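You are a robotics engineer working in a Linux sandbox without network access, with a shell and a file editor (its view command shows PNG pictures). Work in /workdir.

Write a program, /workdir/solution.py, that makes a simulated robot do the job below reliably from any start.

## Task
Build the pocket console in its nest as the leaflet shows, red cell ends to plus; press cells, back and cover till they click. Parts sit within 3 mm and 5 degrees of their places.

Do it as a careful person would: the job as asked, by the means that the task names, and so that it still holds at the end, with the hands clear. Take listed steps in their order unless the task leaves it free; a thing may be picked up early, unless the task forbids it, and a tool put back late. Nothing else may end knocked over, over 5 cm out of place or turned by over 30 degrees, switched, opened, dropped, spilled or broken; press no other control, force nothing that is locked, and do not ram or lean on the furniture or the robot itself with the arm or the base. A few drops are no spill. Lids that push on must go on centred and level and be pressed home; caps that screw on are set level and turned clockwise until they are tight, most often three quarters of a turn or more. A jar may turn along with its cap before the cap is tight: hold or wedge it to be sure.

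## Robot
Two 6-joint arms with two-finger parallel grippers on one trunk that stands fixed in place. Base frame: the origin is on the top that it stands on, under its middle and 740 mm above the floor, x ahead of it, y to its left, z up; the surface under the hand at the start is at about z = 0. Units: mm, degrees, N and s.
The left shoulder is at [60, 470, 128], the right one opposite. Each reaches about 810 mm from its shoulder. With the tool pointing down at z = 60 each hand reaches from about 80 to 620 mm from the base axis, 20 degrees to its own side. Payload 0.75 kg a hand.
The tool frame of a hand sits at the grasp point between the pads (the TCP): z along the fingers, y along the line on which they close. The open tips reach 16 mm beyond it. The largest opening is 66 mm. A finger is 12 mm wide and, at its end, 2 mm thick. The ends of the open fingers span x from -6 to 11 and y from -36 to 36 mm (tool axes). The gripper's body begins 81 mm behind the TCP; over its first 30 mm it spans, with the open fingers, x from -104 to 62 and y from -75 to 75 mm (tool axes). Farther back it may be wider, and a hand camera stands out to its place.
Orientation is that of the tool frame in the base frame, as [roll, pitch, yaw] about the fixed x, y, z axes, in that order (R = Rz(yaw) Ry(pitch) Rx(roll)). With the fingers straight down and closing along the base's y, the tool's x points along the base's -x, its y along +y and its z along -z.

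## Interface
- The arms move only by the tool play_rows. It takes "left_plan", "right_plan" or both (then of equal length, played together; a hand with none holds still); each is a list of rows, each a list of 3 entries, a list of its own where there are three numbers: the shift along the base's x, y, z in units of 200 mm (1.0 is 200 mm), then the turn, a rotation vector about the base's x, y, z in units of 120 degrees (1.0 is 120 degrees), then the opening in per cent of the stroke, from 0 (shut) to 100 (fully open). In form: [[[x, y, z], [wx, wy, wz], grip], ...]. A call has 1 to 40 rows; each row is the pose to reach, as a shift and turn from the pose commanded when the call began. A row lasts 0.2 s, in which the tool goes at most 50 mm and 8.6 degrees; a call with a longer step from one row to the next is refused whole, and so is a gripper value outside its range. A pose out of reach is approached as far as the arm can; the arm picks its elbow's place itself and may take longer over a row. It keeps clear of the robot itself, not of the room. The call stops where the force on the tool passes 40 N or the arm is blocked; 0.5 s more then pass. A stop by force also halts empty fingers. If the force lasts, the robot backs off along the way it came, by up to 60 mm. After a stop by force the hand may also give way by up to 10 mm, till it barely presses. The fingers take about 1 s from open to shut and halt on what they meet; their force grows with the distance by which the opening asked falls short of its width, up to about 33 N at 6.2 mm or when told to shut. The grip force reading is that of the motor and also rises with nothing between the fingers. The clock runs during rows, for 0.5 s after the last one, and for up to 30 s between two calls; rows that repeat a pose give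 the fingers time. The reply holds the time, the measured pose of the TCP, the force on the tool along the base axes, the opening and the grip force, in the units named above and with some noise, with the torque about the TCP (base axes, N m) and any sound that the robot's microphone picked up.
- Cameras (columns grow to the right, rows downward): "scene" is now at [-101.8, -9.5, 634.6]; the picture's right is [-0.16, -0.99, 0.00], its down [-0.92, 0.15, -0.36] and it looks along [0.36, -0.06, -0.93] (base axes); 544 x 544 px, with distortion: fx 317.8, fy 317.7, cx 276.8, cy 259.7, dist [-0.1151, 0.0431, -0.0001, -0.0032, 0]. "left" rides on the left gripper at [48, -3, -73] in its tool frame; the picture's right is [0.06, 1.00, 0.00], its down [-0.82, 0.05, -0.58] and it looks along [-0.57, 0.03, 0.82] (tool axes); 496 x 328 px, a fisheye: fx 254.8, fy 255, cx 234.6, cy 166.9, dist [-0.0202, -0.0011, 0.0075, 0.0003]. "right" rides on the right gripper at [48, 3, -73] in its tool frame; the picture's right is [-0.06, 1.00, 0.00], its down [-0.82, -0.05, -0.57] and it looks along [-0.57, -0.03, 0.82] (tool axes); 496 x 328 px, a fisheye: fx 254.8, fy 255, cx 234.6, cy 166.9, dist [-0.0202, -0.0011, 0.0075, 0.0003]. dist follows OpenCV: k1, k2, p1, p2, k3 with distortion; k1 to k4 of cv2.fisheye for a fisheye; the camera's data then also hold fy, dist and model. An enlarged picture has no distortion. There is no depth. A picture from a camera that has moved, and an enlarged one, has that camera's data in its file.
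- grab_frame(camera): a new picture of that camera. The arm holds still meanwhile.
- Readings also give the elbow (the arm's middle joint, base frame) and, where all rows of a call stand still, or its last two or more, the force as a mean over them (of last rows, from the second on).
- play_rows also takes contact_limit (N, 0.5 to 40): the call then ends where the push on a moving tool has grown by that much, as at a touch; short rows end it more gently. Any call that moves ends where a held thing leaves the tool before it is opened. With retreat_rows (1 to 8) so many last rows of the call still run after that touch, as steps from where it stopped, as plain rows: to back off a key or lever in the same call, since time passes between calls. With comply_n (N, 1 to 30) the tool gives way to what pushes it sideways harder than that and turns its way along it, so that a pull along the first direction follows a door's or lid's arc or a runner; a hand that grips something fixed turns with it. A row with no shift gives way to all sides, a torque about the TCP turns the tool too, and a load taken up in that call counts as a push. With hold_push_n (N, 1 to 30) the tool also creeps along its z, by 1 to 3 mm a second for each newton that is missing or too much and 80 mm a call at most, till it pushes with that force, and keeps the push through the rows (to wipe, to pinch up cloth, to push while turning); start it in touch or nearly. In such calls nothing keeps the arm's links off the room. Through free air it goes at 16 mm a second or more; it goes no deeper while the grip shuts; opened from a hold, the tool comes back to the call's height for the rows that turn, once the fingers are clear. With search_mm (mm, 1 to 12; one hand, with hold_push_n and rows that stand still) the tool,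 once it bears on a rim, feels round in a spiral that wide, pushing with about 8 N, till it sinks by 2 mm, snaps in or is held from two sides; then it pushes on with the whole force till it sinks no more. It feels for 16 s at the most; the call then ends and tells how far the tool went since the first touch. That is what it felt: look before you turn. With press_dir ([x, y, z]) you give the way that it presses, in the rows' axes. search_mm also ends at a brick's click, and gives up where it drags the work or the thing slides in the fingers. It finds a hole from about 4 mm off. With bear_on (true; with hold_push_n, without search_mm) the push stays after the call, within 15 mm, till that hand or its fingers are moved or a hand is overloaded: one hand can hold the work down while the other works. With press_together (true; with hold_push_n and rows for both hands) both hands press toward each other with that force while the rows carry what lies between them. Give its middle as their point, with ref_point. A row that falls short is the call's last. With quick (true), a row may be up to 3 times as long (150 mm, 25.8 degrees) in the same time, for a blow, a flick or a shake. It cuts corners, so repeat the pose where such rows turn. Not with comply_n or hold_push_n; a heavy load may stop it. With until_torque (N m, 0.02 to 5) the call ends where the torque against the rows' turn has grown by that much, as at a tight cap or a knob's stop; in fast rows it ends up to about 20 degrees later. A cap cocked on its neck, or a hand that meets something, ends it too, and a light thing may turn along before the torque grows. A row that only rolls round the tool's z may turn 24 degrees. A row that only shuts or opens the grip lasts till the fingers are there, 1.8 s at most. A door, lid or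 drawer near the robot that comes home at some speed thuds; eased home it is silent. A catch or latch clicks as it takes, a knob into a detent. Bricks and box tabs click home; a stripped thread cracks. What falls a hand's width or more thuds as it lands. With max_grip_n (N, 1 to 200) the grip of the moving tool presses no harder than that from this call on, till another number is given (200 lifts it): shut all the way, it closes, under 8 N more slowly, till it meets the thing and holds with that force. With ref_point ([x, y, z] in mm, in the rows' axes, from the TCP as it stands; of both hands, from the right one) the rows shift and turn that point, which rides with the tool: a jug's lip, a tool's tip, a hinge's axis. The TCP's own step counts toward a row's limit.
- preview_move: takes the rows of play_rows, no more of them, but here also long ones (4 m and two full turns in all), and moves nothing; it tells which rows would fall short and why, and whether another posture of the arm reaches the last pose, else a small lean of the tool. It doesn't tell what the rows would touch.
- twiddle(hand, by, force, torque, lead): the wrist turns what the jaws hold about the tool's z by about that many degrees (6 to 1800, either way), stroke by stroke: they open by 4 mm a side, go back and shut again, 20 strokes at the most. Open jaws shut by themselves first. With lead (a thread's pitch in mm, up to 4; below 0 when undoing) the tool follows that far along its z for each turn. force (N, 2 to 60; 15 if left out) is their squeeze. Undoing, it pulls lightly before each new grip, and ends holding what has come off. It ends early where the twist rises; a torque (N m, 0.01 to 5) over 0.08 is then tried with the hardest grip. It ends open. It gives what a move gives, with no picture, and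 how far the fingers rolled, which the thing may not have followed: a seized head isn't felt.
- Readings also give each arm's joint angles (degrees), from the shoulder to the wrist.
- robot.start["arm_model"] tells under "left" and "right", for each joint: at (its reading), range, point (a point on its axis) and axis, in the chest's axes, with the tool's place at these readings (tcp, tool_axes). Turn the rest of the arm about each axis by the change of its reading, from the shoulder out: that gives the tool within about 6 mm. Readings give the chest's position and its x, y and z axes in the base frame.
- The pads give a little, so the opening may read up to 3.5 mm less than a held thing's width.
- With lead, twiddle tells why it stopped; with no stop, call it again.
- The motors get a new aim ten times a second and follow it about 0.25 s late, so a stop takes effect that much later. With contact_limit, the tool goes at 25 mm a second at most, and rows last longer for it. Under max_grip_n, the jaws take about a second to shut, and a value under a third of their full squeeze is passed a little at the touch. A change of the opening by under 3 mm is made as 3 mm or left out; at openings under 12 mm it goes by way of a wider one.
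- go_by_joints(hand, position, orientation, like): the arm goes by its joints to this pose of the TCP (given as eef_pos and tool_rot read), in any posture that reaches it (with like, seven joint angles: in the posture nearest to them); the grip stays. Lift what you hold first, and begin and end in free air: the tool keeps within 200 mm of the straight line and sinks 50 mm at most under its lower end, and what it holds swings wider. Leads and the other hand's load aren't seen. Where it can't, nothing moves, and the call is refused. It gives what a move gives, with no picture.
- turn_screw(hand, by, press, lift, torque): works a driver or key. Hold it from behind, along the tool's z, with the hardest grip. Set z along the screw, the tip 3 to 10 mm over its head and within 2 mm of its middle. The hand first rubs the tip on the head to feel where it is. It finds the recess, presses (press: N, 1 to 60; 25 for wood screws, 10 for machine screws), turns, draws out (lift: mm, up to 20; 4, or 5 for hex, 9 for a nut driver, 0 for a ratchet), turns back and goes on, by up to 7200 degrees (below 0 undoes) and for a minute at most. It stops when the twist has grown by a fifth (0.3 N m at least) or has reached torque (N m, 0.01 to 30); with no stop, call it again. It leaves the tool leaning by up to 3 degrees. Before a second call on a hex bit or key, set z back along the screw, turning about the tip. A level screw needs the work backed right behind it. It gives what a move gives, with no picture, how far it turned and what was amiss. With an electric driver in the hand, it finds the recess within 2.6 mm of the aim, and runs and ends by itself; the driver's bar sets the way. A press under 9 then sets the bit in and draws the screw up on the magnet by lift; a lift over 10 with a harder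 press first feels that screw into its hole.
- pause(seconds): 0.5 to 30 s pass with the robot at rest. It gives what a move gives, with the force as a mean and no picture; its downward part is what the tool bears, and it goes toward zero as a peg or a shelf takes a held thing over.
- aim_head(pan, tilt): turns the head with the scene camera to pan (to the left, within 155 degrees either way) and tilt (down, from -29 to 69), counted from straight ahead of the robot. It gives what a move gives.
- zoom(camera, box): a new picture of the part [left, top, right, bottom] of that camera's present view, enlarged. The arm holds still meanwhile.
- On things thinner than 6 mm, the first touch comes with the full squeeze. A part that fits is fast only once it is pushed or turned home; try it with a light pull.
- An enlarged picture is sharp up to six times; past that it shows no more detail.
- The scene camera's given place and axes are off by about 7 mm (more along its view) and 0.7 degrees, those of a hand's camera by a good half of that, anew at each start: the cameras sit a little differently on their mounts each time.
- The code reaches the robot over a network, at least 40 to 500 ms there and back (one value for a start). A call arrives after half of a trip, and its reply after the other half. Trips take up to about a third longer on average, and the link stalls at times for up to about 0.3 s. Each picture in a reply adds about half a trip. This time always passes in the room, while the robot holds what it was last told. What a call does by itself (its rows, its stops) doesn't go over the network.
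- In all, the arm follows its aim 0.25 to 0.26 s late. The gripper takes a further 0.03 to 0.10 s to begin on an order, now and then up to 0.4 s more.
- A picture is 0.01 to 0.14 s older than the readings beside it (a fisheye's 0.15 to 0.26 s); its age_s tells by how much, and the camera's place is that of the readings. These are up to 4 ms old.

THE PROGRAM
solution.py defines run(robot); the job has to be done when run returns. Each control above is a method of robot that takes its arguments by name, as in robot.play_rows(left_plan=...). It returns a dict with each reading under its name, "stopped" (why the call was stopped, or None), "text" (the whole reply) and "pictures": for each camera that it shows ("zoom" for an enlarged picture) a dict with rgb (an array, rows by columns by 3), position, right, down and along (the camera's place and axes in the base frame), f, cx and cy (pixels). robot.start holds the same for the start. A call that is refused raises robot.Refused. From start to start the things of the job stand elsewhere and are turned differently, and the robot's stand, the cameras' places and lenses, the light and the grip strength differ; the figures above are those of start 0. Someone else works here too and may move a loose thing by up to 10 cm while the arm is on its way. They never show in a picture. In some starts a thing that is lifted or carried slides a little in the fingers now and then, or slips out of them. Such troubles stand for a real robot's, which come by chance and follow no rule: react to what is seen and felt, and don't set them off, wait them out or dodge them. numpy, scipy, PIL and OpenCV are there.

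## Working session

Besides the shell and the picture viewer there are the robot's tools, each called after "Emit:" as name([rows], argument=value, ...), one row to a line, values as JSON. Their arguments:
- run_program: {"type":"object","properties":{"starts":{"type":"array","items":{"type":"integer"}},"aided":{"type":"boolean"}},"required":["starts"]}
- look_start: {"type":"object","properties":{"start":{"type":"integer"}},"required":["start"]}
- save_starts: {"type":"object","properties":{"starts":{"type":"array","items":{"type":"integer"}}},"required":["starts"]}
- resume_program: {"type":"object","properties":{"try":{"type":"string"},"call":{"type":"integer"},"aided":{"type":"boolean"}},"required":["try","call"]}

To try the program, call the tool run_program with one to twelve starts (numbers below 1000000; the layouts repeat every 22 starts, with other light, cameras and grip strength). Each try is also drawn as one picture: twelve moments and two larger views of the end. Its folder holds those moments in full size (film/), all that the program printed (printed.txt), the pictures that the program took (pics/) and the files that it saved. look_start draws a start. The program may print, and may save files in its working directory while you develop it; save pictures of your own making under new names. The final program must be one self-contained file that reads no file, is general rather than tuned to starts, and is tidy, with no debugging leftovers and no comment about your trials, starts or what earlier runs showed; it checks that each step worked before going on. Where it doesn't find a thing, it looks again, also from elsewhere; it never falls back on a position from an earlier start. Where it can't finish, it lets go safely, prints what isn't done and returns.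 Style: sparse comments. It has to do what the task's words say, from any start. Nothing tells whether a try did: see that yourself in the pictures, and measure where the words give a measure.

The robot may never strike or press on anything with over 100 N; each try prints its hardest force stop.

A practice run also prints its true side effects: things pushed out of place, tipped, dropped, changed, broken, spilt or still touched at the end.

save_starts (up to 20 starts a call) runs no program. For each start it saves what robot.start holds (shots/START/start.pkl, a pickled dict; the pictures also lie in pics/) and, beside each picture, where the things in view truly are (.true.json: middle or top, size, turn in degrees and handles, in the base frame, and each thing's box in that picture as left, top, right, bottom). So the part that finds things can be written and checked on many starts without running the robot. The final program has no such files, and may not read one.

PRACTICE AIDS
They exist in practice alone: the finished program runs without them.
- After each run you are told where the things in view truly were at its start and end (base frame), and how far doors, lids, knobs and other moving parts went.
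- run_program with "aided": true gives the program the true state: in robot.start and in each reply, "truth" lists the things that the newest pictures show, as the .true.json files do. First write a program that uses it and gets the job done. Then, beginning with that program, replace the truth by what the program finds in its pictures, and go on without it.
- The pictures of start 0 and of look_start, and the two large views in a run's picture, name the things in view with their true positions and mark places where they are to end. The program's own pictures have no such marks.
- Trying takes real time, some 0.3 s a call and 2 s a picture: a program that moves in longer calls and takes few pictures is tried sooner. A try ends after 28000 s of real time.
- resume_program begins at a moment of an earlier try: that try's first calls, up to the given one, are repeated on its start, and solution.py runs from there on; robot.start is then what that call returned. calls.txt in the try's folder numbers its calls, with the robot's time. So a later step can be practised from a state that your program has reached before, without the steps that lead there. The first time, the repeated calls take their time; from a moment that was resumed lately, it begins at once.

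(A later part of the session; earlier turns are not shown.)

```bash
cd /workdir && cat src/a_geom.py src/b_kin.py src/c_cam.py src/f_arm.py
```

```text
from functools import lru_cache

import cv2
import numpy as np
from scipy import ndimage
from scipy.linalg import block_diag
from scipy.spatial.distance import cdist
from scipy.spatial.transform import Rotation


# ---------------------------------------------------------------- geometry

def rot(vector_deg):
    return cv2.Rodrigues(np.radians(np.asarray(vector_deg, float)))[0]


def rotvec(R):
    return np.degrees(Rotation.from_matrix(R[:3, :3]).as_rotvec())


def pose(p=(0, 0, 0), R=None):
    T = np.eye(4)
    T[:3, 3] = p
    if R is not None:
        T[:3, :3] = R
    return T


def turn(x=0.0, y=0.0, z=0.0):
    return pose(R=rot([x, y, z]))


def shift(x=0.0, y=0.0, z=0.0):
    return pose([x, y, z])


def inv(T):
    return pose(-T[:3, :3].T @ T[:3, 3], T[:3, :3].T)


def apply(T, points):
    return np.asarray(points, float) @ T[:3, :3].T + T[:3, 3]


def unit(v):
    v = np.asarray(v, float)
    return v / np.maximum(np.linalg.norm(v, axis=-1, keepdims=True), 1e-12)


def wrap(angle, period=360.0):
    return (angle + period / 2) % period - period / 2


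def heading(T):
    return np.degrees(np.arctan2(T[1, 0] - T[0, 1], T[0, 0] + T[1, 1]))


def lean(T):
    return np.degrees(np.arccos(np.clip(T[2, 2], -1, 1)))


def between(a, b):
    axis = np.cross(a, b)
    return rot(unit(axis) * np.degrees(np.arctan2(np.linalg.norm(axis), np.dot(a, b))))


def blend(A, B, s):
    return pose(A[:3, 3] + s * (B[:3, 3] - A[:3, 3]), rot(s * rotvec(B[:3, :3] @ A[:3, :3].T)) @ A[:3, :3])


def gap(A, B):
    return np.concatenate([B[:3, 3] - A[:3, 3], rotvec(B[:3, :3] @ A[:3, :3].T)])


def nudge(T, d):
    return pose(T[:3, 3] + d[:3], rot(d[3:]) @ T[:3, :3])


DOWN = turn(y=180)


class Chain:
    """The six moving joints of one arm, in the base frame."""

    def __init__(self, model, chest):
        live = [i for i, (low, high) in enumerate(model["range"]) if high > low]
        self.live = live
        self.at = np.array(model["at"])[live]
        self.range = np.array(model["range"])[live]
        self.point = apply(chest, np.array(model["point"])[live])
        self.axis = unit(np.array(model["axis"])[live] @ chest[:3, :3].T)
        axes = Rotation.from_matrix(np.array(model["tool_axes"]).T).as_matrix()
        self.tool = chest @ pose(model["tcp"], axes)

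    def forward(self, q):
        T, points, axes = np.eye(4), [], []
        for point, axis, angle in zip(self.point, self.axis, q - self.at):
            points.append(apply(T, point))
            axes.append(T[:3, :3] @ axis)
            R = rot(axis * angle)
            T = T @ pose(point - R @ point, R)
        T = T @ self.tool
        axes = np.array(axes)
        jacobian = np.vstack([np.radians(np.cross(axes, T[:3, 3] - points)).T, axes.T])
        return T, jacobian

    def fk(self, q):
        return self.forward(q)[0]

    def ik(self, T, q):
        q = np.array(q, float)
        for _ in range(60):
            now, jacobian = self.forward(q)
            step = np.linalg.lstsq(jacobian, gap(now, T), rcond=1e-5)[0]
            size = np.abs(step).max()
            q += step * min(1.0, 15.0 / max(size, 1e-9))
            if size < 1e-4:
                break
        return q


# ---------------------------------------------------------------- pictures

class View:
    """A picture with its lens; T is the camera's pose in the frame that is worked in."""

    def __init__(self, data):
        self.rgb = np.asarray(data["rgb"])
        self.f = np.array([data["f"], data.get("fy", data["f"])], float)
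        self.c = np.array([data["cx"], data["cy"]], float)
        self.k = np.asarray(data["dist"], float) if "dist" in data else None
        self.fisheye = data.get("model") == "fisheye"
        u, _, v = np.linalg.svd(np.array([data["right"], data["down"], data["along"]], float).T)
        self.T = pose(data["position"], u @ v)
        self.size = np.array(self.rgb.shape[1::-1])

    def pixel(self, local):
        xy = local[..., :2] / np.maximum(local[..., 2:], 1e-3)
        if self.k is not None:
            k, r2 = self.k, np.sum(xy ** 2, -1, keepdims=True) + 1e-12
            if self.fisheye:
                a = np.arctan(np.sqrt(r2))
                xy = xy / np.sqrt(r2) * a * (1 + k[0] * a ** 2 + k[1] * a ** 4 + k[2] * a ** 6 + k[3] * a ** 8)
            else:
                cross = 2 * xy[..., :1] * xy[..., 1:]
                xy = xy * (1 + k[0] * r2 + k[1] * r2 ** 2) + cross * k[[2, 3]] + (r2 + 2 * xy ** 2) * k[[3, 2]]
        return xy * self.f + self.c

    def project(self, points):
        return self.pixel(apply(inv(self.T), points))

    def rays(self, pixels):
        xy = (np.asarray(pixels, float) - self.c) / self.f
        if self.k is not None:
            flat = xy.reshape(-1, 1, 2)
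            undo = cv2.fisheye.undistortPoints if self.fisheye else cv2.undistortPoints
            xy = undo(flat, np.eye(3), self.k).reshape(xy.shape)
        return unit(np.concatenate([xy, np.ones_like(xy[..., :1])], -1)) @ self.T[:3, :3].T

    def on_level(self, pixels, z):
        d = self.rays(pixels)
        return self.T[:3, 3] + d * (z - self.T[2, 3]) / np.minimum(d[..., 2:], -1e-3)

    def inside(self, pixels, margin=0):
        return np.all((pixels >= margin) & (pixels <= self.size - 1 - margin), -1)


# ---------------------------------------------------------------- the arms

class Trouble(Exception):
    """A step did not work out."""


TIP = pose([3.7, 0, 15.3], rot([0, 0.4, 0]))


class Calibration:
    """Kalman filter for the errors of the arms and the head, and for where the fixtures stand."""

    def __init__(self):
        self.x, self.P, self.slots = np.zeros(0), np.zeros((0, 0)), {}

    def enter(self, key, value, spread):
        if key not in self.slots:
            self.slots[key] = slice(len(self.x), len(self.x) + len(value))
            self.x, self.P = np.r_[self.x, value], block_diag(self.P, np.eye(len(value)))
        slot = self.slots[key]
        self.P[slot], self.P[:, slot] = 0, 0
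        self.x[slot], self.P[slot, slot] = value, np.diag(np.square(spread))

    def of(self, key):
        return self.x[self.slots[key]]

    def miss(self, eye, fixture, seen, centre, x):
        """How far the fixture's place is from where the eye saw it, and how that changes with the estimate."""
        def at(x):
            return gap(eye.posed(x[self.slots[eye]]) @ seen @ centre, fixture.posed(x[self.slots[fixture]]) @ centre)

        r, J = at(x), np.zeros((6, len(x)))
        for k in np.r_[self.slots[eye], self.slots[fixture]]:
            J[:, k] = (at(x + 0.01 * (np.arange(len(x)) == k)) - r) / 0.01
        return r, J

    def doubt(self, eye, fixture):
        J = self.miss(eye, fixture, inv(eye.T) @ fixture.T, np.eye(4), self.x)[1]
        return np.sqrt(np.trace((J @ self.P @ J.T)[:3, :3]))

    def observe(self, eye, fixture, found):
        """Takes in a fit of a fixture, and gives its pose back as the eye now sees it."""
        seen, centre = inv(eye.T) @ found.T, shift(*apply(inv(found.T), found.centre))
        slot, x = self.slots[fixture], self.x
        self.P[slot, slot] += np.diag(np.square([0.15, 0.15, 0.02, 0.05]))
        noise = 2 * found.doubt + np.diag(np.square([0.3, 0.3, 0.3, 0.12, 0.12, 0.12]))
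        for _ in range(2):
            r, J = self.miss(eye, fixture, seen, centre, x)
            r = r + J @ (self.x - x)
            S = J @ self.P @ J.T + noise
            surprise = r @ np.linalg.solve(S, r)
            gain = self.P @ J.T @ np.linalg.inv(S + noise * max(0.0, surprise / 12 - 1))
            x = self.x - gain @ r
        self.x, self.P = x, self.P - gain @ J @ self.P
        return eye.T @ seen


class Eye:
    """Something that carries a camera."""

    def __init__(self, robot, name, calibration, picture):
        self.robot, self.name, self.calibration = robot, name, calibration
        self.lens, self.camera = View(picture), np.eye(4)

    @property
    def T(self):
        return self.posed(self.calibration.of(self))

    def picture(self, point=None, radius=0.0):
        """The whole picture, or an enlarged one of a ball round a point."""
        lens = self.lens
        lens.T = self.T @ self.camera
        if point is None:
            view = View(self.robot.grab_frame(camera=self.name)["pictures"][self.name])
        else:
            half = np.clip(radius * scale(lens, point), lens.size[0] / 12, lens.size.min() / 2 - 1)
            u, v = np.clip(lens.project(point), half, lens.size - half)
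            box = [float(edge) for edge in (u - half, v - half, u + half, v + half)]
            view = View(self.robot.zoom(camera=self.name, box=box)["pictures"]["zoom"])
        view.T, view.own = lens.T, self.bodies()
        return view


class Head(Eye):
    def __init__(self, robot, calibration):
        robot.aim_head(pan=0, tilt=68)
        super().__init__(robot, "scene", calibration, robot.grab_frame(camera="scene")["pictures"]["scene"])
        self.mount = self.lens.T
        calibration.enter(self, np.zeros(6), [7, 7, 9, 0.7, 0.7, 0.7])

    def posed(self, errors):
        return nudge(self.mount, errors)

    def bodies(self):
        return []


class Arm(Eye):
    """Moves one hand in the calibrated frame, making up for each joint's sag and friction."""

    BAND = np.array([0.17, 0.95, 0.4, 0.1, 0.13, 0.12])
    STIFFNESS = np.array([130.0, 265.0, 227.0, 78.0, 100.0, 20.0])
    SPEED = 30.0

    def __init__(self, robot, name, calibration):
        start = robot.start
        super().__init__(robot, name, calibration, start["pictures"][name])
        chest = pose(start["chest position"], Rotation.from_matrix(np.array(start["chest axes"]).T).as_matrix())
        self.chain = Chain(start["arm_model"][name], chest)
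        self.base = self.chain.point[1]
        calibration.enter(self, np.zeros(12), [0.8, 0.6, 0.4, 3, 3, 3, 0.4, 0.4, 0.6, 0.25, 0.25, 0.25])
        self.read(start)
        self.camera = inv(self.tool @ TIP) @ self.lens.T
        self.command, self.opening, self.load = self.tool, 66.0, None
        self.play_of = np.c_[np.zeros(6), self.BAND]
        self.doubt = np.array([np.diag([0.5 ** 2, (0.25 * band) ** 2]) for band in self.BAND])

    def read(self, reply):
        name = self.name
        self.tool = pose(reply[name + "_eef_pos"],
                         Rotation.from_euler("xyz", reply[name + "_tool_rot"], degrees=True).as_matrix())
        self.q = self.chain.ik(self.tool, np.array(reply[name + "_joint angles"])[self.chain.live])
        self.width, self.reply = reply[name + "_grip_width"], reply

    def errors(self, errors=None):
        errors = self.calibration.of(self) if errors is None else errors
        return errors[:6], TIP @ nudge(np.eye(4), errors[6:])

    def posed(self, errors=None, q=None):
        offsets, tip = self.errors(errors)
        return self.chain.fk((self.q if q is None else q) + offsets) @ tip

    def bodies(self):
        return [(jaws(round(2 * self.width) / 2), self.T)]

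    def solve(self, T, near=None):
        """Joint readings that put the hand at T with the wrist unflipped, or None."""
        offsets, tip = self.errors()
        tool = T @ inv(tip)
        if near is None:
            out = tool[:3, 3] - 220 * tool[:3, 2] - self.base
            waist = self.chain.at[0] + self.chain.axis[0, 2] * wrap(np.degrees(
                np.arctan2(out[1], out[0]) - np.arctan2(*(self.chain.point[4] - self.base)[1::-1])))
            near = np.array([waist, 0.0, 110.0, 0.0, 70.0, 0.0])
            axis = self.chain.forward(near)[1][3:, 5]
            level = between(tool[:3, 2], self.chain.fk(near)[:3, 2]) @ tool[:3, :3]
            near[5] = rotvec(level @ self.chain.fk(near)[:3, :3].T) @ axis
        q = self.chain.ik(tool, near + offsets)
        if np.abs(gap(self.chain.fk(q), tool)).max() > 0.01:
            return None
        q = wrap(q - offsets)
        within = np.all((q > self.chain.range[:, 0] + 4) & (q < self.chain.range[:, 1] - 4))
        return q if within and abs(q[3]) < 100 and q[4] > 18 else None

    def joints(self, T, near=None):
        q = self.solve(T, near)
        if q is None:
            raise Trouble(f"the {self.name} arm cannot reach {np.round(T[:3, 3])}")
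        return q

    def line(self, a, b, speed):
        """Joint readings from a to b that keep the fingertips on a straight line."""
        A, B = self.chain.fk(a) @ TIP, self.chain.fk(b) @ TIP
        length = np.linalg.norm(B[:3, 3] - A[:3, 3])
        path = []
        for s in np.linspace(0, 1, 1 + max(1, int(np.ceil(max(length / speed, np.abs(b - a).max() / 7.0)))))[1:]:
            q = a + s * (b - a)
            if length > 15 and s < 1:
                on_line = pose(A[:3, 3] + s * (B[:3, 3] - A[:3, 3]), (self.chain.fk(q) @ TIP)[:3, :3])
                q = self.chain.ik(on_line @ inv(TIP), q)
            path.append(q)
        return path

    def send(self, aims):
        """Plays joint aims as rows; False if the arm was stopped."""
        poses, last = [], self.command
        for aim in aims:
            T = self.chain.fk(aim)
            d = gap(last, T)
            n = int(max(np.linalg.norm(d[:3]) / 48, np.linalg.norm(d[3:]) / 8.4)) + 1
            poses += [blend(last, T, (i + 1) / n) for i in range(n)]
            last = T
        while poses:
            steps = []
            while poses and len(steps) < 40 and not (steps and np.linalg.norm(steps[-1][3:]) > 165):
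                last = poses.pop(0)
                steps.append(gap(self.command, last))
            rows = [[(d[:3] / 200).tolist(), (d[3:] / 120).tolist(), self.opening / 0.66] for d in steps]
            self.command = last
            self.read(self.robot.play_rows(**{self.name + "_plan": rows}))
            if self.reply["stopped"]:
                return False
        return True

    def forget_command(self):
        self.command = self.tool
        self.play_of[:, 0] = 0
        self.doubt[:, 0, 0] += 0.5 ** 2

    def follow(self, path, learn=True):
        """Goes along joint readings, leaning into each joint's friction on the way and easing off at the end."""
        bias, band = self.play_of.T
        aims, way, last = [], np.zeros(6), self.q
        for q in path:
            way = np.where(np.abs(q - last) > 0.012, np.sign(q - last), way)
            aims.append(q - bias + way * band)
            last = q
        travel = np.abs(np.diff([self.q] + path, axis=0)).sum(0)
        done = self.send(aims + aims[-1:] * 2 + [last - bias])
        miss = self.q - last
        if not done or (learn and np.abs(miss).max() > 4):
            self.forget_command()
            raise Trouble(f"the {self.name} arm was held up: {self.reply['stopped'] or 'it fell short'}")
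        for j in range(6):
            self.doubt[j] += np.diag([0.015 ** 2 + (0.012 * min(travel.max(), 30)) ** 2, 0.004 ** 2])
            if learn and way[j]:
                h = np.array([1.0, -way[j]])
                noise = 0.04 ** 2 + (0.03 * min(travel.max(), 3)) ** 2
                gain = self.doubt[j] @ h / (h @ self.doubt[j] @ h + noise)
                self.play_of[j] += gain * miss[j]
                self.doubt[j] -= np.outer(gain, h @ self.doubt[j])
        self.play_of[:, 1] = np.clip(self.play_of[:, 1], 0.3 * self.BAND, 1.8 * self.BAND)

    def move(self, *poses, speed=SPEED, learn=True):
        path = [self.q]
        for T in poses:
            far = np.linalg.norm(gap(self.posed(q=path[-1]), T)[3:]) > 30
            path += self.line(path[-1], self.joints(T, None if far else path[-1]), speed)
            if np.abs(path[-1] - path[-2]).max() > 1:
                path.insert(-1, 0.15 * path[-2] + 0.85 * path[-1])
        self.follow(path[1:], learn)

    def fine(self, T, slack=0.6):
        """Joints for a small move to T; the shoulder, which sticks most, rests if the hand turns under slack degrees."""
        q, exact = self.q.copy(), self.joints(T, self.q)
        offsets, tip = self.errors()
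        weight = np.array([10, 10, 10, 1, 1, 2])
        for _ in range(3):
            tool, J = self.chain.forward(q + offsets)
            J[:3] += np.radians(np.cross(J[3:].T, tool[:3, :3] @ tip[:3, 3]).T)
            free = [0, 2, 3, 4, 5]
            q[free] += np.linalg.lstsq(J[:, free] * weight[:, None], gap(tool @ tip, T) * weight, rcond=None)[0]
        return q if np.linalg.norm(gap(self.posed(q=q), T)[3:]) < slack else exact

    def settle(self, T, within=0.25, slack=0.6):
        for _ in range(6):
            d = gap(self.T, T)
            if np.linalg.norm(d[:3]) < within and np.linalg.norm(d[3:]) < slack + 0.15:
                break
            self.follow(self.line(self.q, self.fine(T, slack), 5.0))

    def set_opening(self, width):
        self.opening = float(np.clip(round(width), 0, 66))
        self.send([self.chain.ik(self.command, self.q)] * 2)

    def find_fingers(self):
        """Measures how the camera sits on the hand."""
        views = []
        for width in (66, 24):
            self.set_opening(width)
            tips = [apply(self.T, [0, y, -4]) for y in ((-33, 33) if width > 30 else (0,))]
            views.append([self.picture(tip, 24) for tip in tips])
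            for view in views[-1]:
                view.T = self.camera
        starts = [shift(x, y, z) for x, y, z in ((0, 0, 0), (4, 4, 0), (4, -4, 0), (-4, 4, 0), (-4, -4, 0))]
        spread = (5, 5, 5, 0.4, 0.4, 0.4)
        rough = max((fit(views[0], jaws(66), T, reach=4, spread=spread, prior=np.eye(4), count=150) for T in starts),
                    key=lambda found: found.score)
        fits = [fit(group, jaws(width), rough.T, reach=1, spread=spread, prior=np.eye(4), centre=np.zeros(3))
                for group, width in zip(views, (66, 24))]
        if min(found.score for found in fits) < 0.6:
            raise Trouble(f"the {self.name} fingers were not made out")
        weights = [np.linalg.inv(found.doubt) for found in fits]
        mean = np.linalg.solve(sum(weights), sum(w @ gap(np.eye(4), found.T) for w, found in zip(weights, fits)))
        self.camera = inv(nudge(np.eye(4), mean)) @ self.camera
        self.set_opening(66)
```

```bash
cd /workdir && cat src/d_shape.py src/d_tint.py
```

```text
# ---------------------------------------------------------------- solid models

class Solid:
    """A convex body between two outlines with equally many corners, less any holes."""

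    def __init__(self, low, high, colour=None, holes=(), traced=True):
        self.low, self.high = np.array(low, float), np.array(high, float)
        self.colour, self.holes, self.traced = colour, list(holes), traced
        corners = np.vstack([self.low, self.high])
        self.middle = corners.mean(0)
        self.radius = np.linalg.norm(corners - self.middle, axis=1).max()
        low2, high2 = np.roll(self.low, -1, 0), np.roll(self.high, -1, 0)
        caps = [np.cross(ring, np.roll(ring, -1, 0)).sum(0) for ring in (self.low, self.high)]
        normals = unit(np.vstack([np.cross(high2 - self.low, self.high - low2), caps]))
        on = np.vstack([(self.low + high2) / 2, self.low.mean(0), self.high.mean(0)])
        self.normals = normals * np.where(np.sum(normals * (on - self.middle), 1) < 0, -1, 1)[:, None]
        self.offsets = (corners @ self.normals.T).max(0)
        n = len(self.low)
        side = self.normals[:n]
        self.edges = np.concatenate([
            np.stack([self.high, high2, side, np.tile(self.normals[-1], (n, 1))], 1),
            np.stack([self.low, low2, side, np.tile(self.normals[-2], (n, 1))], 1),
            np.stack([self.low, self.high, side, np.roll(side, 1, 0)], 1)])
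        if np.linalg.norm(self.high.mean(0) - self.low.mean(0)) < 0.15:
            self.edges = self.edges[:n]

    def moved(self, T):
        return Solid(apply(T, self.low), apply(T, self.high), self.colour,
                     [h.moved(T) for h in self.holes], self.traced)

    def span(self, origin, rays):
        slope = rays @ self.normals.T
        t = (self.offsets - self.normals @ origin) / np.where(np.abs(slope) < 1e-9, 1e-9, slope)
        ins, outs = np.where(slope < -1e-9, t, -1e9), np.where(slope >= -1e-9, t, 1e9)
        return ins.max(1), outs.min(1), ins.argmax(1), outs.argmin(1)

    def hit(self, origin, rays):
        t, end, face, _ = self.span(origin, rays)
        normal = self.normals[face]
        spans = [(h, *h.span(origin, rays)) for h in self.holes]
        for hole, a, b, _, out in spans * min(len(spans), 2):
            through = (a <= t + 1e-2) & (b > t) & (b > a)
            t = np.where(through, b, t)
            normal[through] = -hole.normals[out[through]]
        return np.where((t < end - 2e-2) & (t > 0), t, np.inf), normal

    def depth(self, points):
        """How far points lie inside (negative: at least that far outside)."""
        d = (self.offsets - points @ self.normals.T).min(-1)
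        for hole in self.holes:
            d = np.minimum(d, -hole.depth(points))
        return d


def prism(outline, z0, z1, colour=None, top=None, **more):
    outline = np.asarray(outline, float)
    top = outline if top is None else np.asarray(top, float)
    return Solid(np.c_[outline, np.full(len(outline), z0)], np.c_[top, np.full(len(top), z1)], colour, **more)


def block(x0, x1, y0, y1, z0, z1, colour=None, **more):
    return prism([(x0, y0), (x1, y0), (x1, y1), (x0, y1)], z0, z1, colour, **more)


def slab(x, y, dx, dy, z0, z1, colour=None, **more):
    return block(x - dx / 2, x + dx / 2, y - dy / 2, y + dy / 2, z0, z1, colour, **more)


def circle(x, y, r, n=32):
    a = (np.arange(n) + 0.5) * 2 * np.pi / n
    return np.c_[np.cos(a), np.sin(a)] * r * (1 + 3.3 / n ** 2) + (x, y)


def disc(x, y, r, z0, z1, colour=None, r1=None, **more):
    n = 32 if r > 4 else 20
    return prism(circle(x, y, r, n), z0, z1, colour, circle(x, y, r1 or r, n), **more)


class Shape:
    def __init__(self, solids):
        self.solids = solids
        self.middles = np.array([s.middle for s in solids])
        self.radii = np.array([s.radius for s in solids])
        traced = [(p, p is not s) for s in solids if s.traced for p in [s] + s.holes if p.traced]
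        self.edges = np.concatenate([p.edges for p, _ in traced]) if traced else np.zeros((0, 4, 3))
        self.hollow = np.concatenate([np.full(len(p.edges), h) for p, h in traced] + [np.zeros(0, bool)])
        self.corners = np.vstack([np.vstack([s.low, s.high]) for s in solids])
        self.middle = (self.corners.min(0) + self.corners.max(0)) / 2
        self.size = np.linalg.norm(self.corners - self.middle, axis=1).max()

    def clearance(self, points, within):
        """The least distance of the points from the shape, negative inside, and within at the most."""
        points = points[np.linalg.norm(points - self.middle, axis=1) < self.size + within]
        near = cdist(self.middles, points) < self.radii[:, None] + within
        return min([within] + [-self.solids[k].depth(points[near[k]]).max() for k in np.flatnonzero(near.any(1))])


def cast(bodies, origin, rays):
    """Distance, shaded colour and body number of what each ray meets; bodies are (shape, pose)."""
    distance, colour, owner = np.full(len(rays), np.inf), np.full((len(rays), 3), np.nan), np.full(len(rays), -1)
    for number, (shape, T) in enumerate(bodies):
        o, d = apply(inv(T), origin), rays @ T[:3, :3]
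        to = shape.middle - o
        passing = np.flatnonzero(to @ to - (d @ to) ** 2 < shape.size ** 2)
        to = shape.middles - o
        near = np.sum(to ** 2, 1) - (d[passing] @ to.T) ** 2 < shape.radii ** 2
        for k in np.flatnonzero(near.any(0)):
            solid, which = shape.solids[k], passing[near[:, k]]
            t, normal = solid.hit(o, d[which])
            first = t < distance[which]
            which = which[first]
            distance[which], owner[which] = t[first], number
            light = 0.62 + 0.38 * (normal[first] @ T[2, :3])
            colour[which] = np.nan if solid.colour is None else np.outer(light, solid.colour)
    return distance, colour, owner


# ---------------------------------------------------------------- fitting models to edges

class Trace:
    """Points on a model's edges that a view should show, with the colour step expected across each."""

    def __init__(self, view, shape, T, others=(), count=500):
        self.view = view
        eye = view.T[:3, 3]
        a, b, n1, n2 = shape.edges.transpose(1, 0, 2)
        toward = apply(inv(T), eye) - (a + b) / 2
        f1, f2 = np.sum(n1 * toward, 1) > 0, np.sum(n2 * toward, 1) > 0
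        sharp = np.sum(n1 * n2, 1) < 0.85
        usable = np.where(sharp, f1 | f2 | shape.hollow, (f1 != f2) & ~shape.hollow)
        reach = np.linalg.norm(np.cross(b - a, unit(toward)), axis=1) / np.linalg.norm(toward, axis=1)
        ends = np.cumsum(reach * view.f[0] * usable)
        at = np.arange(1.0, ends[-1], max(2.5, ends[-1] / 12000))
        edge = np.searchsorted(ends, at)
        part = (ends[edge] - at) / (ends - np.r_[0, ends[:-1]])[edge]
        points = a[edge] + (b - a)[edge] * part[:, None]
        local = apply(inv(view.T) @ T, points)
        keep = np.flatnonzero(view.inside(view.pixel(local), 4) & (local[:, 2] > 15))
        if len(keep) > 2 * count:
            keep = keep[np.linspace(0, len(keep) - 1, 2 * count).astype(int)]
        self.edge, self.part, self.points = edge[keep], part[keep], points[keep]
        self.tangents = unit(b - a)[self.edge]
        self.step, self.weight = np.zeros((len(keep), 3)), np.ones(len(keep))
        if not len(keep):
            return
        px, normal = self.place(T)
        world = apply(T, self.points)
        rays = np.vstack([unit(world - eye), view.rays(px + 1.2 * normal), view.rays(px - 1.2 * normal)])
        distance, colour, owner = cast([(shape, T), *others], eye, rays)
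        distance, colour, owner = distance.reshape(3, -1), colour.reshape(3, -1, 3), owner.reshape(3, -1)
        own = np.linalg.norm(world - eye, axis=1)
        step = colour[1] - colour[2]
        size = np.linalg.norm(step, axis=1)
        drop = np.abs(np.minimum(distance[1], 1e4) - np.minimum(distance[2], 1e4)) > 1.5 + 6 * own / view.f[0]
        touches = (np.abs(distance[1:] - own) < 0.6 + 5 * own / view.f[0]) & (owner[1:] == 0)
        covered = ((distance[1:] < own - 1.0) & (owner[1:] > 0)).any(0)
        plain = size < 12
        self.step = np.nan_to_num(unit(step)) * ~plain[:, None]
        self.weight = np.where(plain, 0.4, np.clip(np.nan_to_num(size, nan=70) / 70, 0.5, 1.0))
        self.select((distance[0] > own - 0.35) & touches.any(0) & ~covered & (~plain | drop))

    def select(self, keep):
        for name in ("edge", "part", "points", "tangents", "step", "weight"):
            setattr(self, name, getattr(self, name)[keep])

    def place(self, T):
        M = inv(self.view.T) @ T
        px = self.view.pixel(apply(M, self.points))
        along = unit(self.view.pixel(apply(M, self.points + 0.1 * self.tangents)) - px)
        return px, np.c_[-along[:, 1], along[:, 0]]

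    def response(self, px, normal, offsets):
        """The strength of the expected edge at offsets (points, n, 2) from each point."""
        at = (px[:, None] + offsets).astype(np.float32)
        gx, gy = (cv2.remap(g, at, None, cv2.INTER_LINEAR) for g in gradients(self.view))
        g = gx * normal[:, None, :1] + gy * normal[:, None, 1:]
        size = np.linalg.norm(g, axis=2)
        aligned = size / (np.sqrt(np.sum(gx ** 2 + gy ** 2, 2)) + 0.3)
        signed = np.einsum("pnc,pc->pn", g, self.step)
        signed = np.maximum(signed, 0) ** 2 / (size + 1e-6)
        return np.where(self.step.any(1)[:, None], signed, 0.7 * size) * aligned ** 2

    def match(self, T, reach):
        """Finds the edge across each point, within reach pixels."""
        px, normal = self.place(T)
        s = np.arange(-np.ceil(reach) - 1, np.ceil(reach) + 1.5)
        r = self.response(px, normal, s[None, :, None] * normal[:, None])
        peak = (r[:, 1:-1] >= r[:, :-2]) & (r[:, 1:-1] > r[:, 2:])
        k = 1 + np.argmax(peak * np.sqrt(r[:, 1:-1]) * np.exp(-0.7 * (s[1:-1] / reach) ** 2), 1)
        i = np.arange(len(k))
        before, here, after = r[i, k - 1], r[i, k], r[i, k + 1]
        off = s[k] + np.clip(0.5 * (after - before) / np.maximum(2 * here - before - after, 1e-6), -0.5, 0.5)
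        self.normal, self.found = normal, px + off[:, None] * normal
        self.strength = np.clip((here - 0.8) / 2.0, 0, 1) * peak[i, k - 1]
        return off

    def misses(self, T):
        return np.sum((self.view.project(apply(T, self.points)) - self.found) * self.normal, 1)

    def slopes(self, T):
        px = self.view.project(apply(T, self.points) + 0.01 * np.eye(4, 3)[:, None])
        return np.sum((px[:3] - px[3]) * self.normal, 2).T / 0.01


def gradients(view):
    if not hasattr(view, "gradients"):
        smooth = cv2.GaussianBlur(view.rgb.astype(np.float32), (0, 0), 0.9)
        view.gradients = [cv2.Sobel(smooth, -1, 1 - k, k) / 8 for k in (0, 1)]
    return view.gradients


def scale(view, point):
    """Pixels per millimetre at a point."""
    return view.f[0] / np.linalg.norm(point - view.T[:3, 3])


class Fit:
    """A pose with the share of the model's edges that agree, and the covariance about its centre."""

    def __init__(self, T, score=0.0, count=0, doubt=None, centre=None):
        self.T, self.score, self.count, self.doubt, self.centre = T, score, count, doubt, centre


def fit(views, shape, T, others=(), reach=2.0, spread=(5, 5, 5, 5, 5, 5), prior=None, axes=np.eye(3),
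        centre=None, slack=0.03, count=400, rounds=12):
    """Moves a model onto the edges in the views.

    spread is how far (mm and degrees, along axes) it may be from prior, slack how far each view may be off.
    others are the bodies round it, or a function that gives them for a view.
    """
    prior = T if prior is None else prior
    middle = shape.middle if centre is None else np.asarray(centre, float)
    around = others if callable(others) else lambda view: others
    to_middle, frame = shift(*middle), block_diag(axes, axes)
    stiffness = [frame @ np.diag(1.0 / np.square(spread)) @ frame.T]
    for view in views:
        sight = apply(T, middle) - view.T[:3, 3]
        stiffness.append(np.linalg.inv(slack ** 2 * np.eye(3) + np.outer(sight, sight) * (0.06 / shape.size) ** 2))
    stiffness, offsets = block_diag(*stiffness), np.zeros((len(views), 3))
    traces, traced_at = {}, None
    for number in range(rounds):
        moved = np.inf if traced_at is None else np.abs(gap(traced_at, T) * np.repeat([1, shape.size / 57], 3)).max()
        if moved > 0.8 or (number == 6 and moved > 0.2):
            traces = {k: Trace(v, shape, shift(*offsets[k]) @ T, around(v), count) for k, v in enumerate(views)}
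            traces, traced_at = {k: t for k, t in traces.items() if len(t.points) > 5}, T
        if not traces:
            return Fit(T)
        rows = []
        for k, trace in traces.items():
            seen = shift(*offsets[k]) @ T
            span = max(reach * scale(trace.view, apply(T, trace.points.mean(0))), 2.5)
            trace.match(seen, span)
            J = np.zeros((len(trace.points), len(stiffness)))
            J[:, 6 + 3 * k:9 + 3 * k] = J[:, :3] = trace.slopes(seen)
            J[:, 3:6] = np.radians(np.cross((trace.points - middle) @ T[:3, :3].T, J[:, :3]))
            weight = trace.weight * trace.strength * min(1.0, 150 / len(J)) / max(1.0, span / 5) ** 2
            rows.append((J, trace.misses(seen), weight, np.full(len(J), span)))
        J, miss, weight, span = (np.concatenate(column) for column in zip(*rows))
        off, d = np.r_[gap(prior @ to_middle, T @ to_middle), offsets.ravel()], np.zeros(len(stiffness))
        for soft in (1.0, 0.5, 0.3, 0.3):
            w = weight / (1 + ((miss + J @ d) / (soft * span)) ** 2) ** 2
            H = stiffness + J.T @ (J * w[:, None])
            d = -np.linalg.solve(H, stiffness @ off + J.T @ (w * miss))
        T, offsets = nudge(T @ to_middle, d[:6]) @ inv(to_middle), offsets + d[6:].reshape(-1, 3)
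        if span.max() <= 2.5 and np.abs(d).max() < 0.03:
            break
        reach *= 0.6
    agree = total = 0.0
    for k, trace in traces.items():
        near = max(1.2, 0.18 * scale(trace.view, apply(T, middle)))
        close = np.abs(trace.match(shift(*offsets[k]) @ T, near + 1.3)) < near
        agree += np.sum(trace.weight * trace.strength * close)
        total += trace.weight.sum()
    return Fit(T, agree / total, total, np.linalg.inv(H)[:6, :6], apply(T, middle))


def slide(view, shape, T, others=(), reach=15.0, turns=(0,), count=200):
    """Tries a model at shifts across the view, and turned about the upright; gives the best pose and its merit."""
    trace, best = Trace(view, shape, T, others, count), (T, 0.0)
    if len(trace.points) < 6:
        return best
    middle = apply(T, trace.points.mean(0))
    span = reach * scale(view, middle)
    grid = np.linspace(-span, span, 2 * int(np.clip(span / 2.0, 2, 14)) + 1)
    pitch = grid[1] - grid[0]
    offsets = np.stack(np.meshgrid(grid, grid), -1).reshape(1, -1, 2)
    coarse = View.__new__(View)
    coarse.__dict__ = dict(view.__dict__)
    if pitch > 2.2:
        smooth = cv2.GaussianBlur(view.rgb.astype(np.float32), (0, 0), 0.45 * pitch)
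        coarse.gradients = [cv2.Sobel(smooth, -1, 1 - k, k) / 8 * pitch / 2 for k in (0, 1)]
    trace.view = coarse
    for angle in turns:
        turned = shift(*middle) @ turn(z=angle) @ shift(*-middle) @ T
        r = trace.response(*trace.place(turned), offsets)
        merit = trace.weight @ (r / (r + 5.0)) / trace.weight.sum()
        k = np.argmax(merit)
        if merit[k] > best[1]:
            at = view.project(middle)
            eye, swing = view.T[:3, 3], between(*view.rays([at, at + offsets[0, k]]))
            best = shift(*(eye + swing @ (middle - eye) - middle)) @ turned, merit[k]
    return best


# ---------------------------------------------------------------- finding things by colour

def tint(rgb):
    """Two measures of hue and a lightly weighted one of brightness."""
    log = np.log(np.asarray(rgb, np.float32) + 8)
    return np.stack([log[..., 0] - log[..., 1], log[..., 2] - log[..., 1], 0.3 * log.mean(-1)], -1)


def lattice(middle, half, pitch):
    steps = [np.arange(-int(h / pitch), int(h / pitch) + 1) * pitch for h in half]
    return np.stack(np.meshgrid(*steps, [0.0], indexing="ij"), -1)[:, :, 0] + middle


class Sheet:
    """A view laid out on a level plane, and how much each spot differs from the bodies known to be there."""

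    def __init__(self, view, bodies, middle, half, pitch):
        self.pitch, self.eye, self.points = pitch, view.T[:3, 3], lattice(middle, half, pitch)
        px = view.project(self.points)
        smooth = cv2.GaussianBlur(view.rgb, (0, 0), max(0.3, 0.35 * pitch * scale(view, middle)))
        self.tint = tint(cv2.remap(smooth, px.astype(np.float32), None, cv2.INTER_LINEAR))
        self.rays = unit(self.points - self.eye)
        distance, colour, owner = cast(bodies, self.eye, self.rays.reshape(-1, 3))
        self.distance, owner = distance.reshape(px.shape[:2]), owner.reshape(px.shape[:2])
        known = tint(colour).reshape(self.tint.shape)
        seen = view.inside(px) & (self.rays @ view.T[:3, 2] > 0.3) & np.isfinite(known[..., 0])
        self.novelty = np.zeros(seen.shape, np.float32)
        if not seen.any():
            return
        self.tint -= np.median((self.tint - known)[seen], 0)
        for body in np.unique(owner[seen]):
            mine = seen & (owner == body)
            known[mine] += np.clip(np.median((self.tint - known)[mine], 0), -0.1, 0.1)
        step = max(1, round(1.2 / pitch))
        differences = [np.sum((self.tint - np.roll(known, (i * step, j * step), (0, 1))) ** 2, -1)
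                       for i in (-1, 0, 1) for j in (-1, 0, 1)]
        least = np.nan_to_num(np.min(differences, 0)) * seen
        self.novelty = (least ** 2 / (least ** 2 + 0.13 ** 4)).astype(np.float32)

    def likeness(self, paint):
        width = 0.17 + 0.18 * np.linalg.norm(paint[:2] - tint(GREY)[:2])
        return np.exp(-0.5 * np.sum((self.tint - paint) ** 2, -1) / width ** 2).astype(np.float32)

    def matches(self, bodies, yaws, count=3):
        """The best (merit, point, yaw) for a group of bodies, judged by its colours from above."""
        size = max(np.linalg.norm(apply(T, shape.corners)[:, :2], axis=1).max() for shape, T in bodies)
        rim = 3 + 0.1 * size
        points = lattice(np.zeros(3), (size + rim + self.pitch,) * 2, self.pitch)
        eye = np.array([0, 0, 5000.0])
        _, colour, owner = cast(bodies, eye, unit(points - eye).reshape(-1, 3))
        inside = (owner >= 0).reshape(points.shape[:2])
        paints = tint(np.where(np.isnan(colour), GREY, colour)).reshape(points.shape)
        ring = ~inside & (ndimage.distance_transform_edt(~inside) * self.pitch < rim)
        layers, left = [], inside.copy()
        while left.sum() > 0.04 * inside.sum():
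            values, counts = np.unique(paints[left].round(1), axis=0, return_counts=True)
            paint = values[counts.argmax()]
            mask = left & (np.linalg.norm(paints - paint, axis=-1) < 0.15)
            left &= ~mask
            kernel = mask / inside.sum() - 0.6 * ring / ring.sum() * mask.sum() / inside.sum()
            layers.append((self.novelty * self.likeness(paint), kernel.astype(np.float32)))
        maps = []
        for yaw in yaws:
            M = cv2.getRotationMatrix2D(((len(points) - 1) / 2,) * 2, float(yaw), 1.0)
            maps.append(sum(cv2.filter2D(layer, -1, cv2.warpAffine(kernel, M, kernel.shape), borderType=cv2.BORDER_CONSTANT)
                            for layer, kernel in layers))
        merit, best, found = np.max(maps, 0), np.argmax(maps, 0), []
        for _ in range(count):
            k = np.unravel_index(merit.argmax(), merit.shape)
            found.append((merit[k], self.points[k], yaws[best[k]]))
            merit[np.linalg.norm(self.points - self.points[k], axis=-1) < size] = -1
        return found
```

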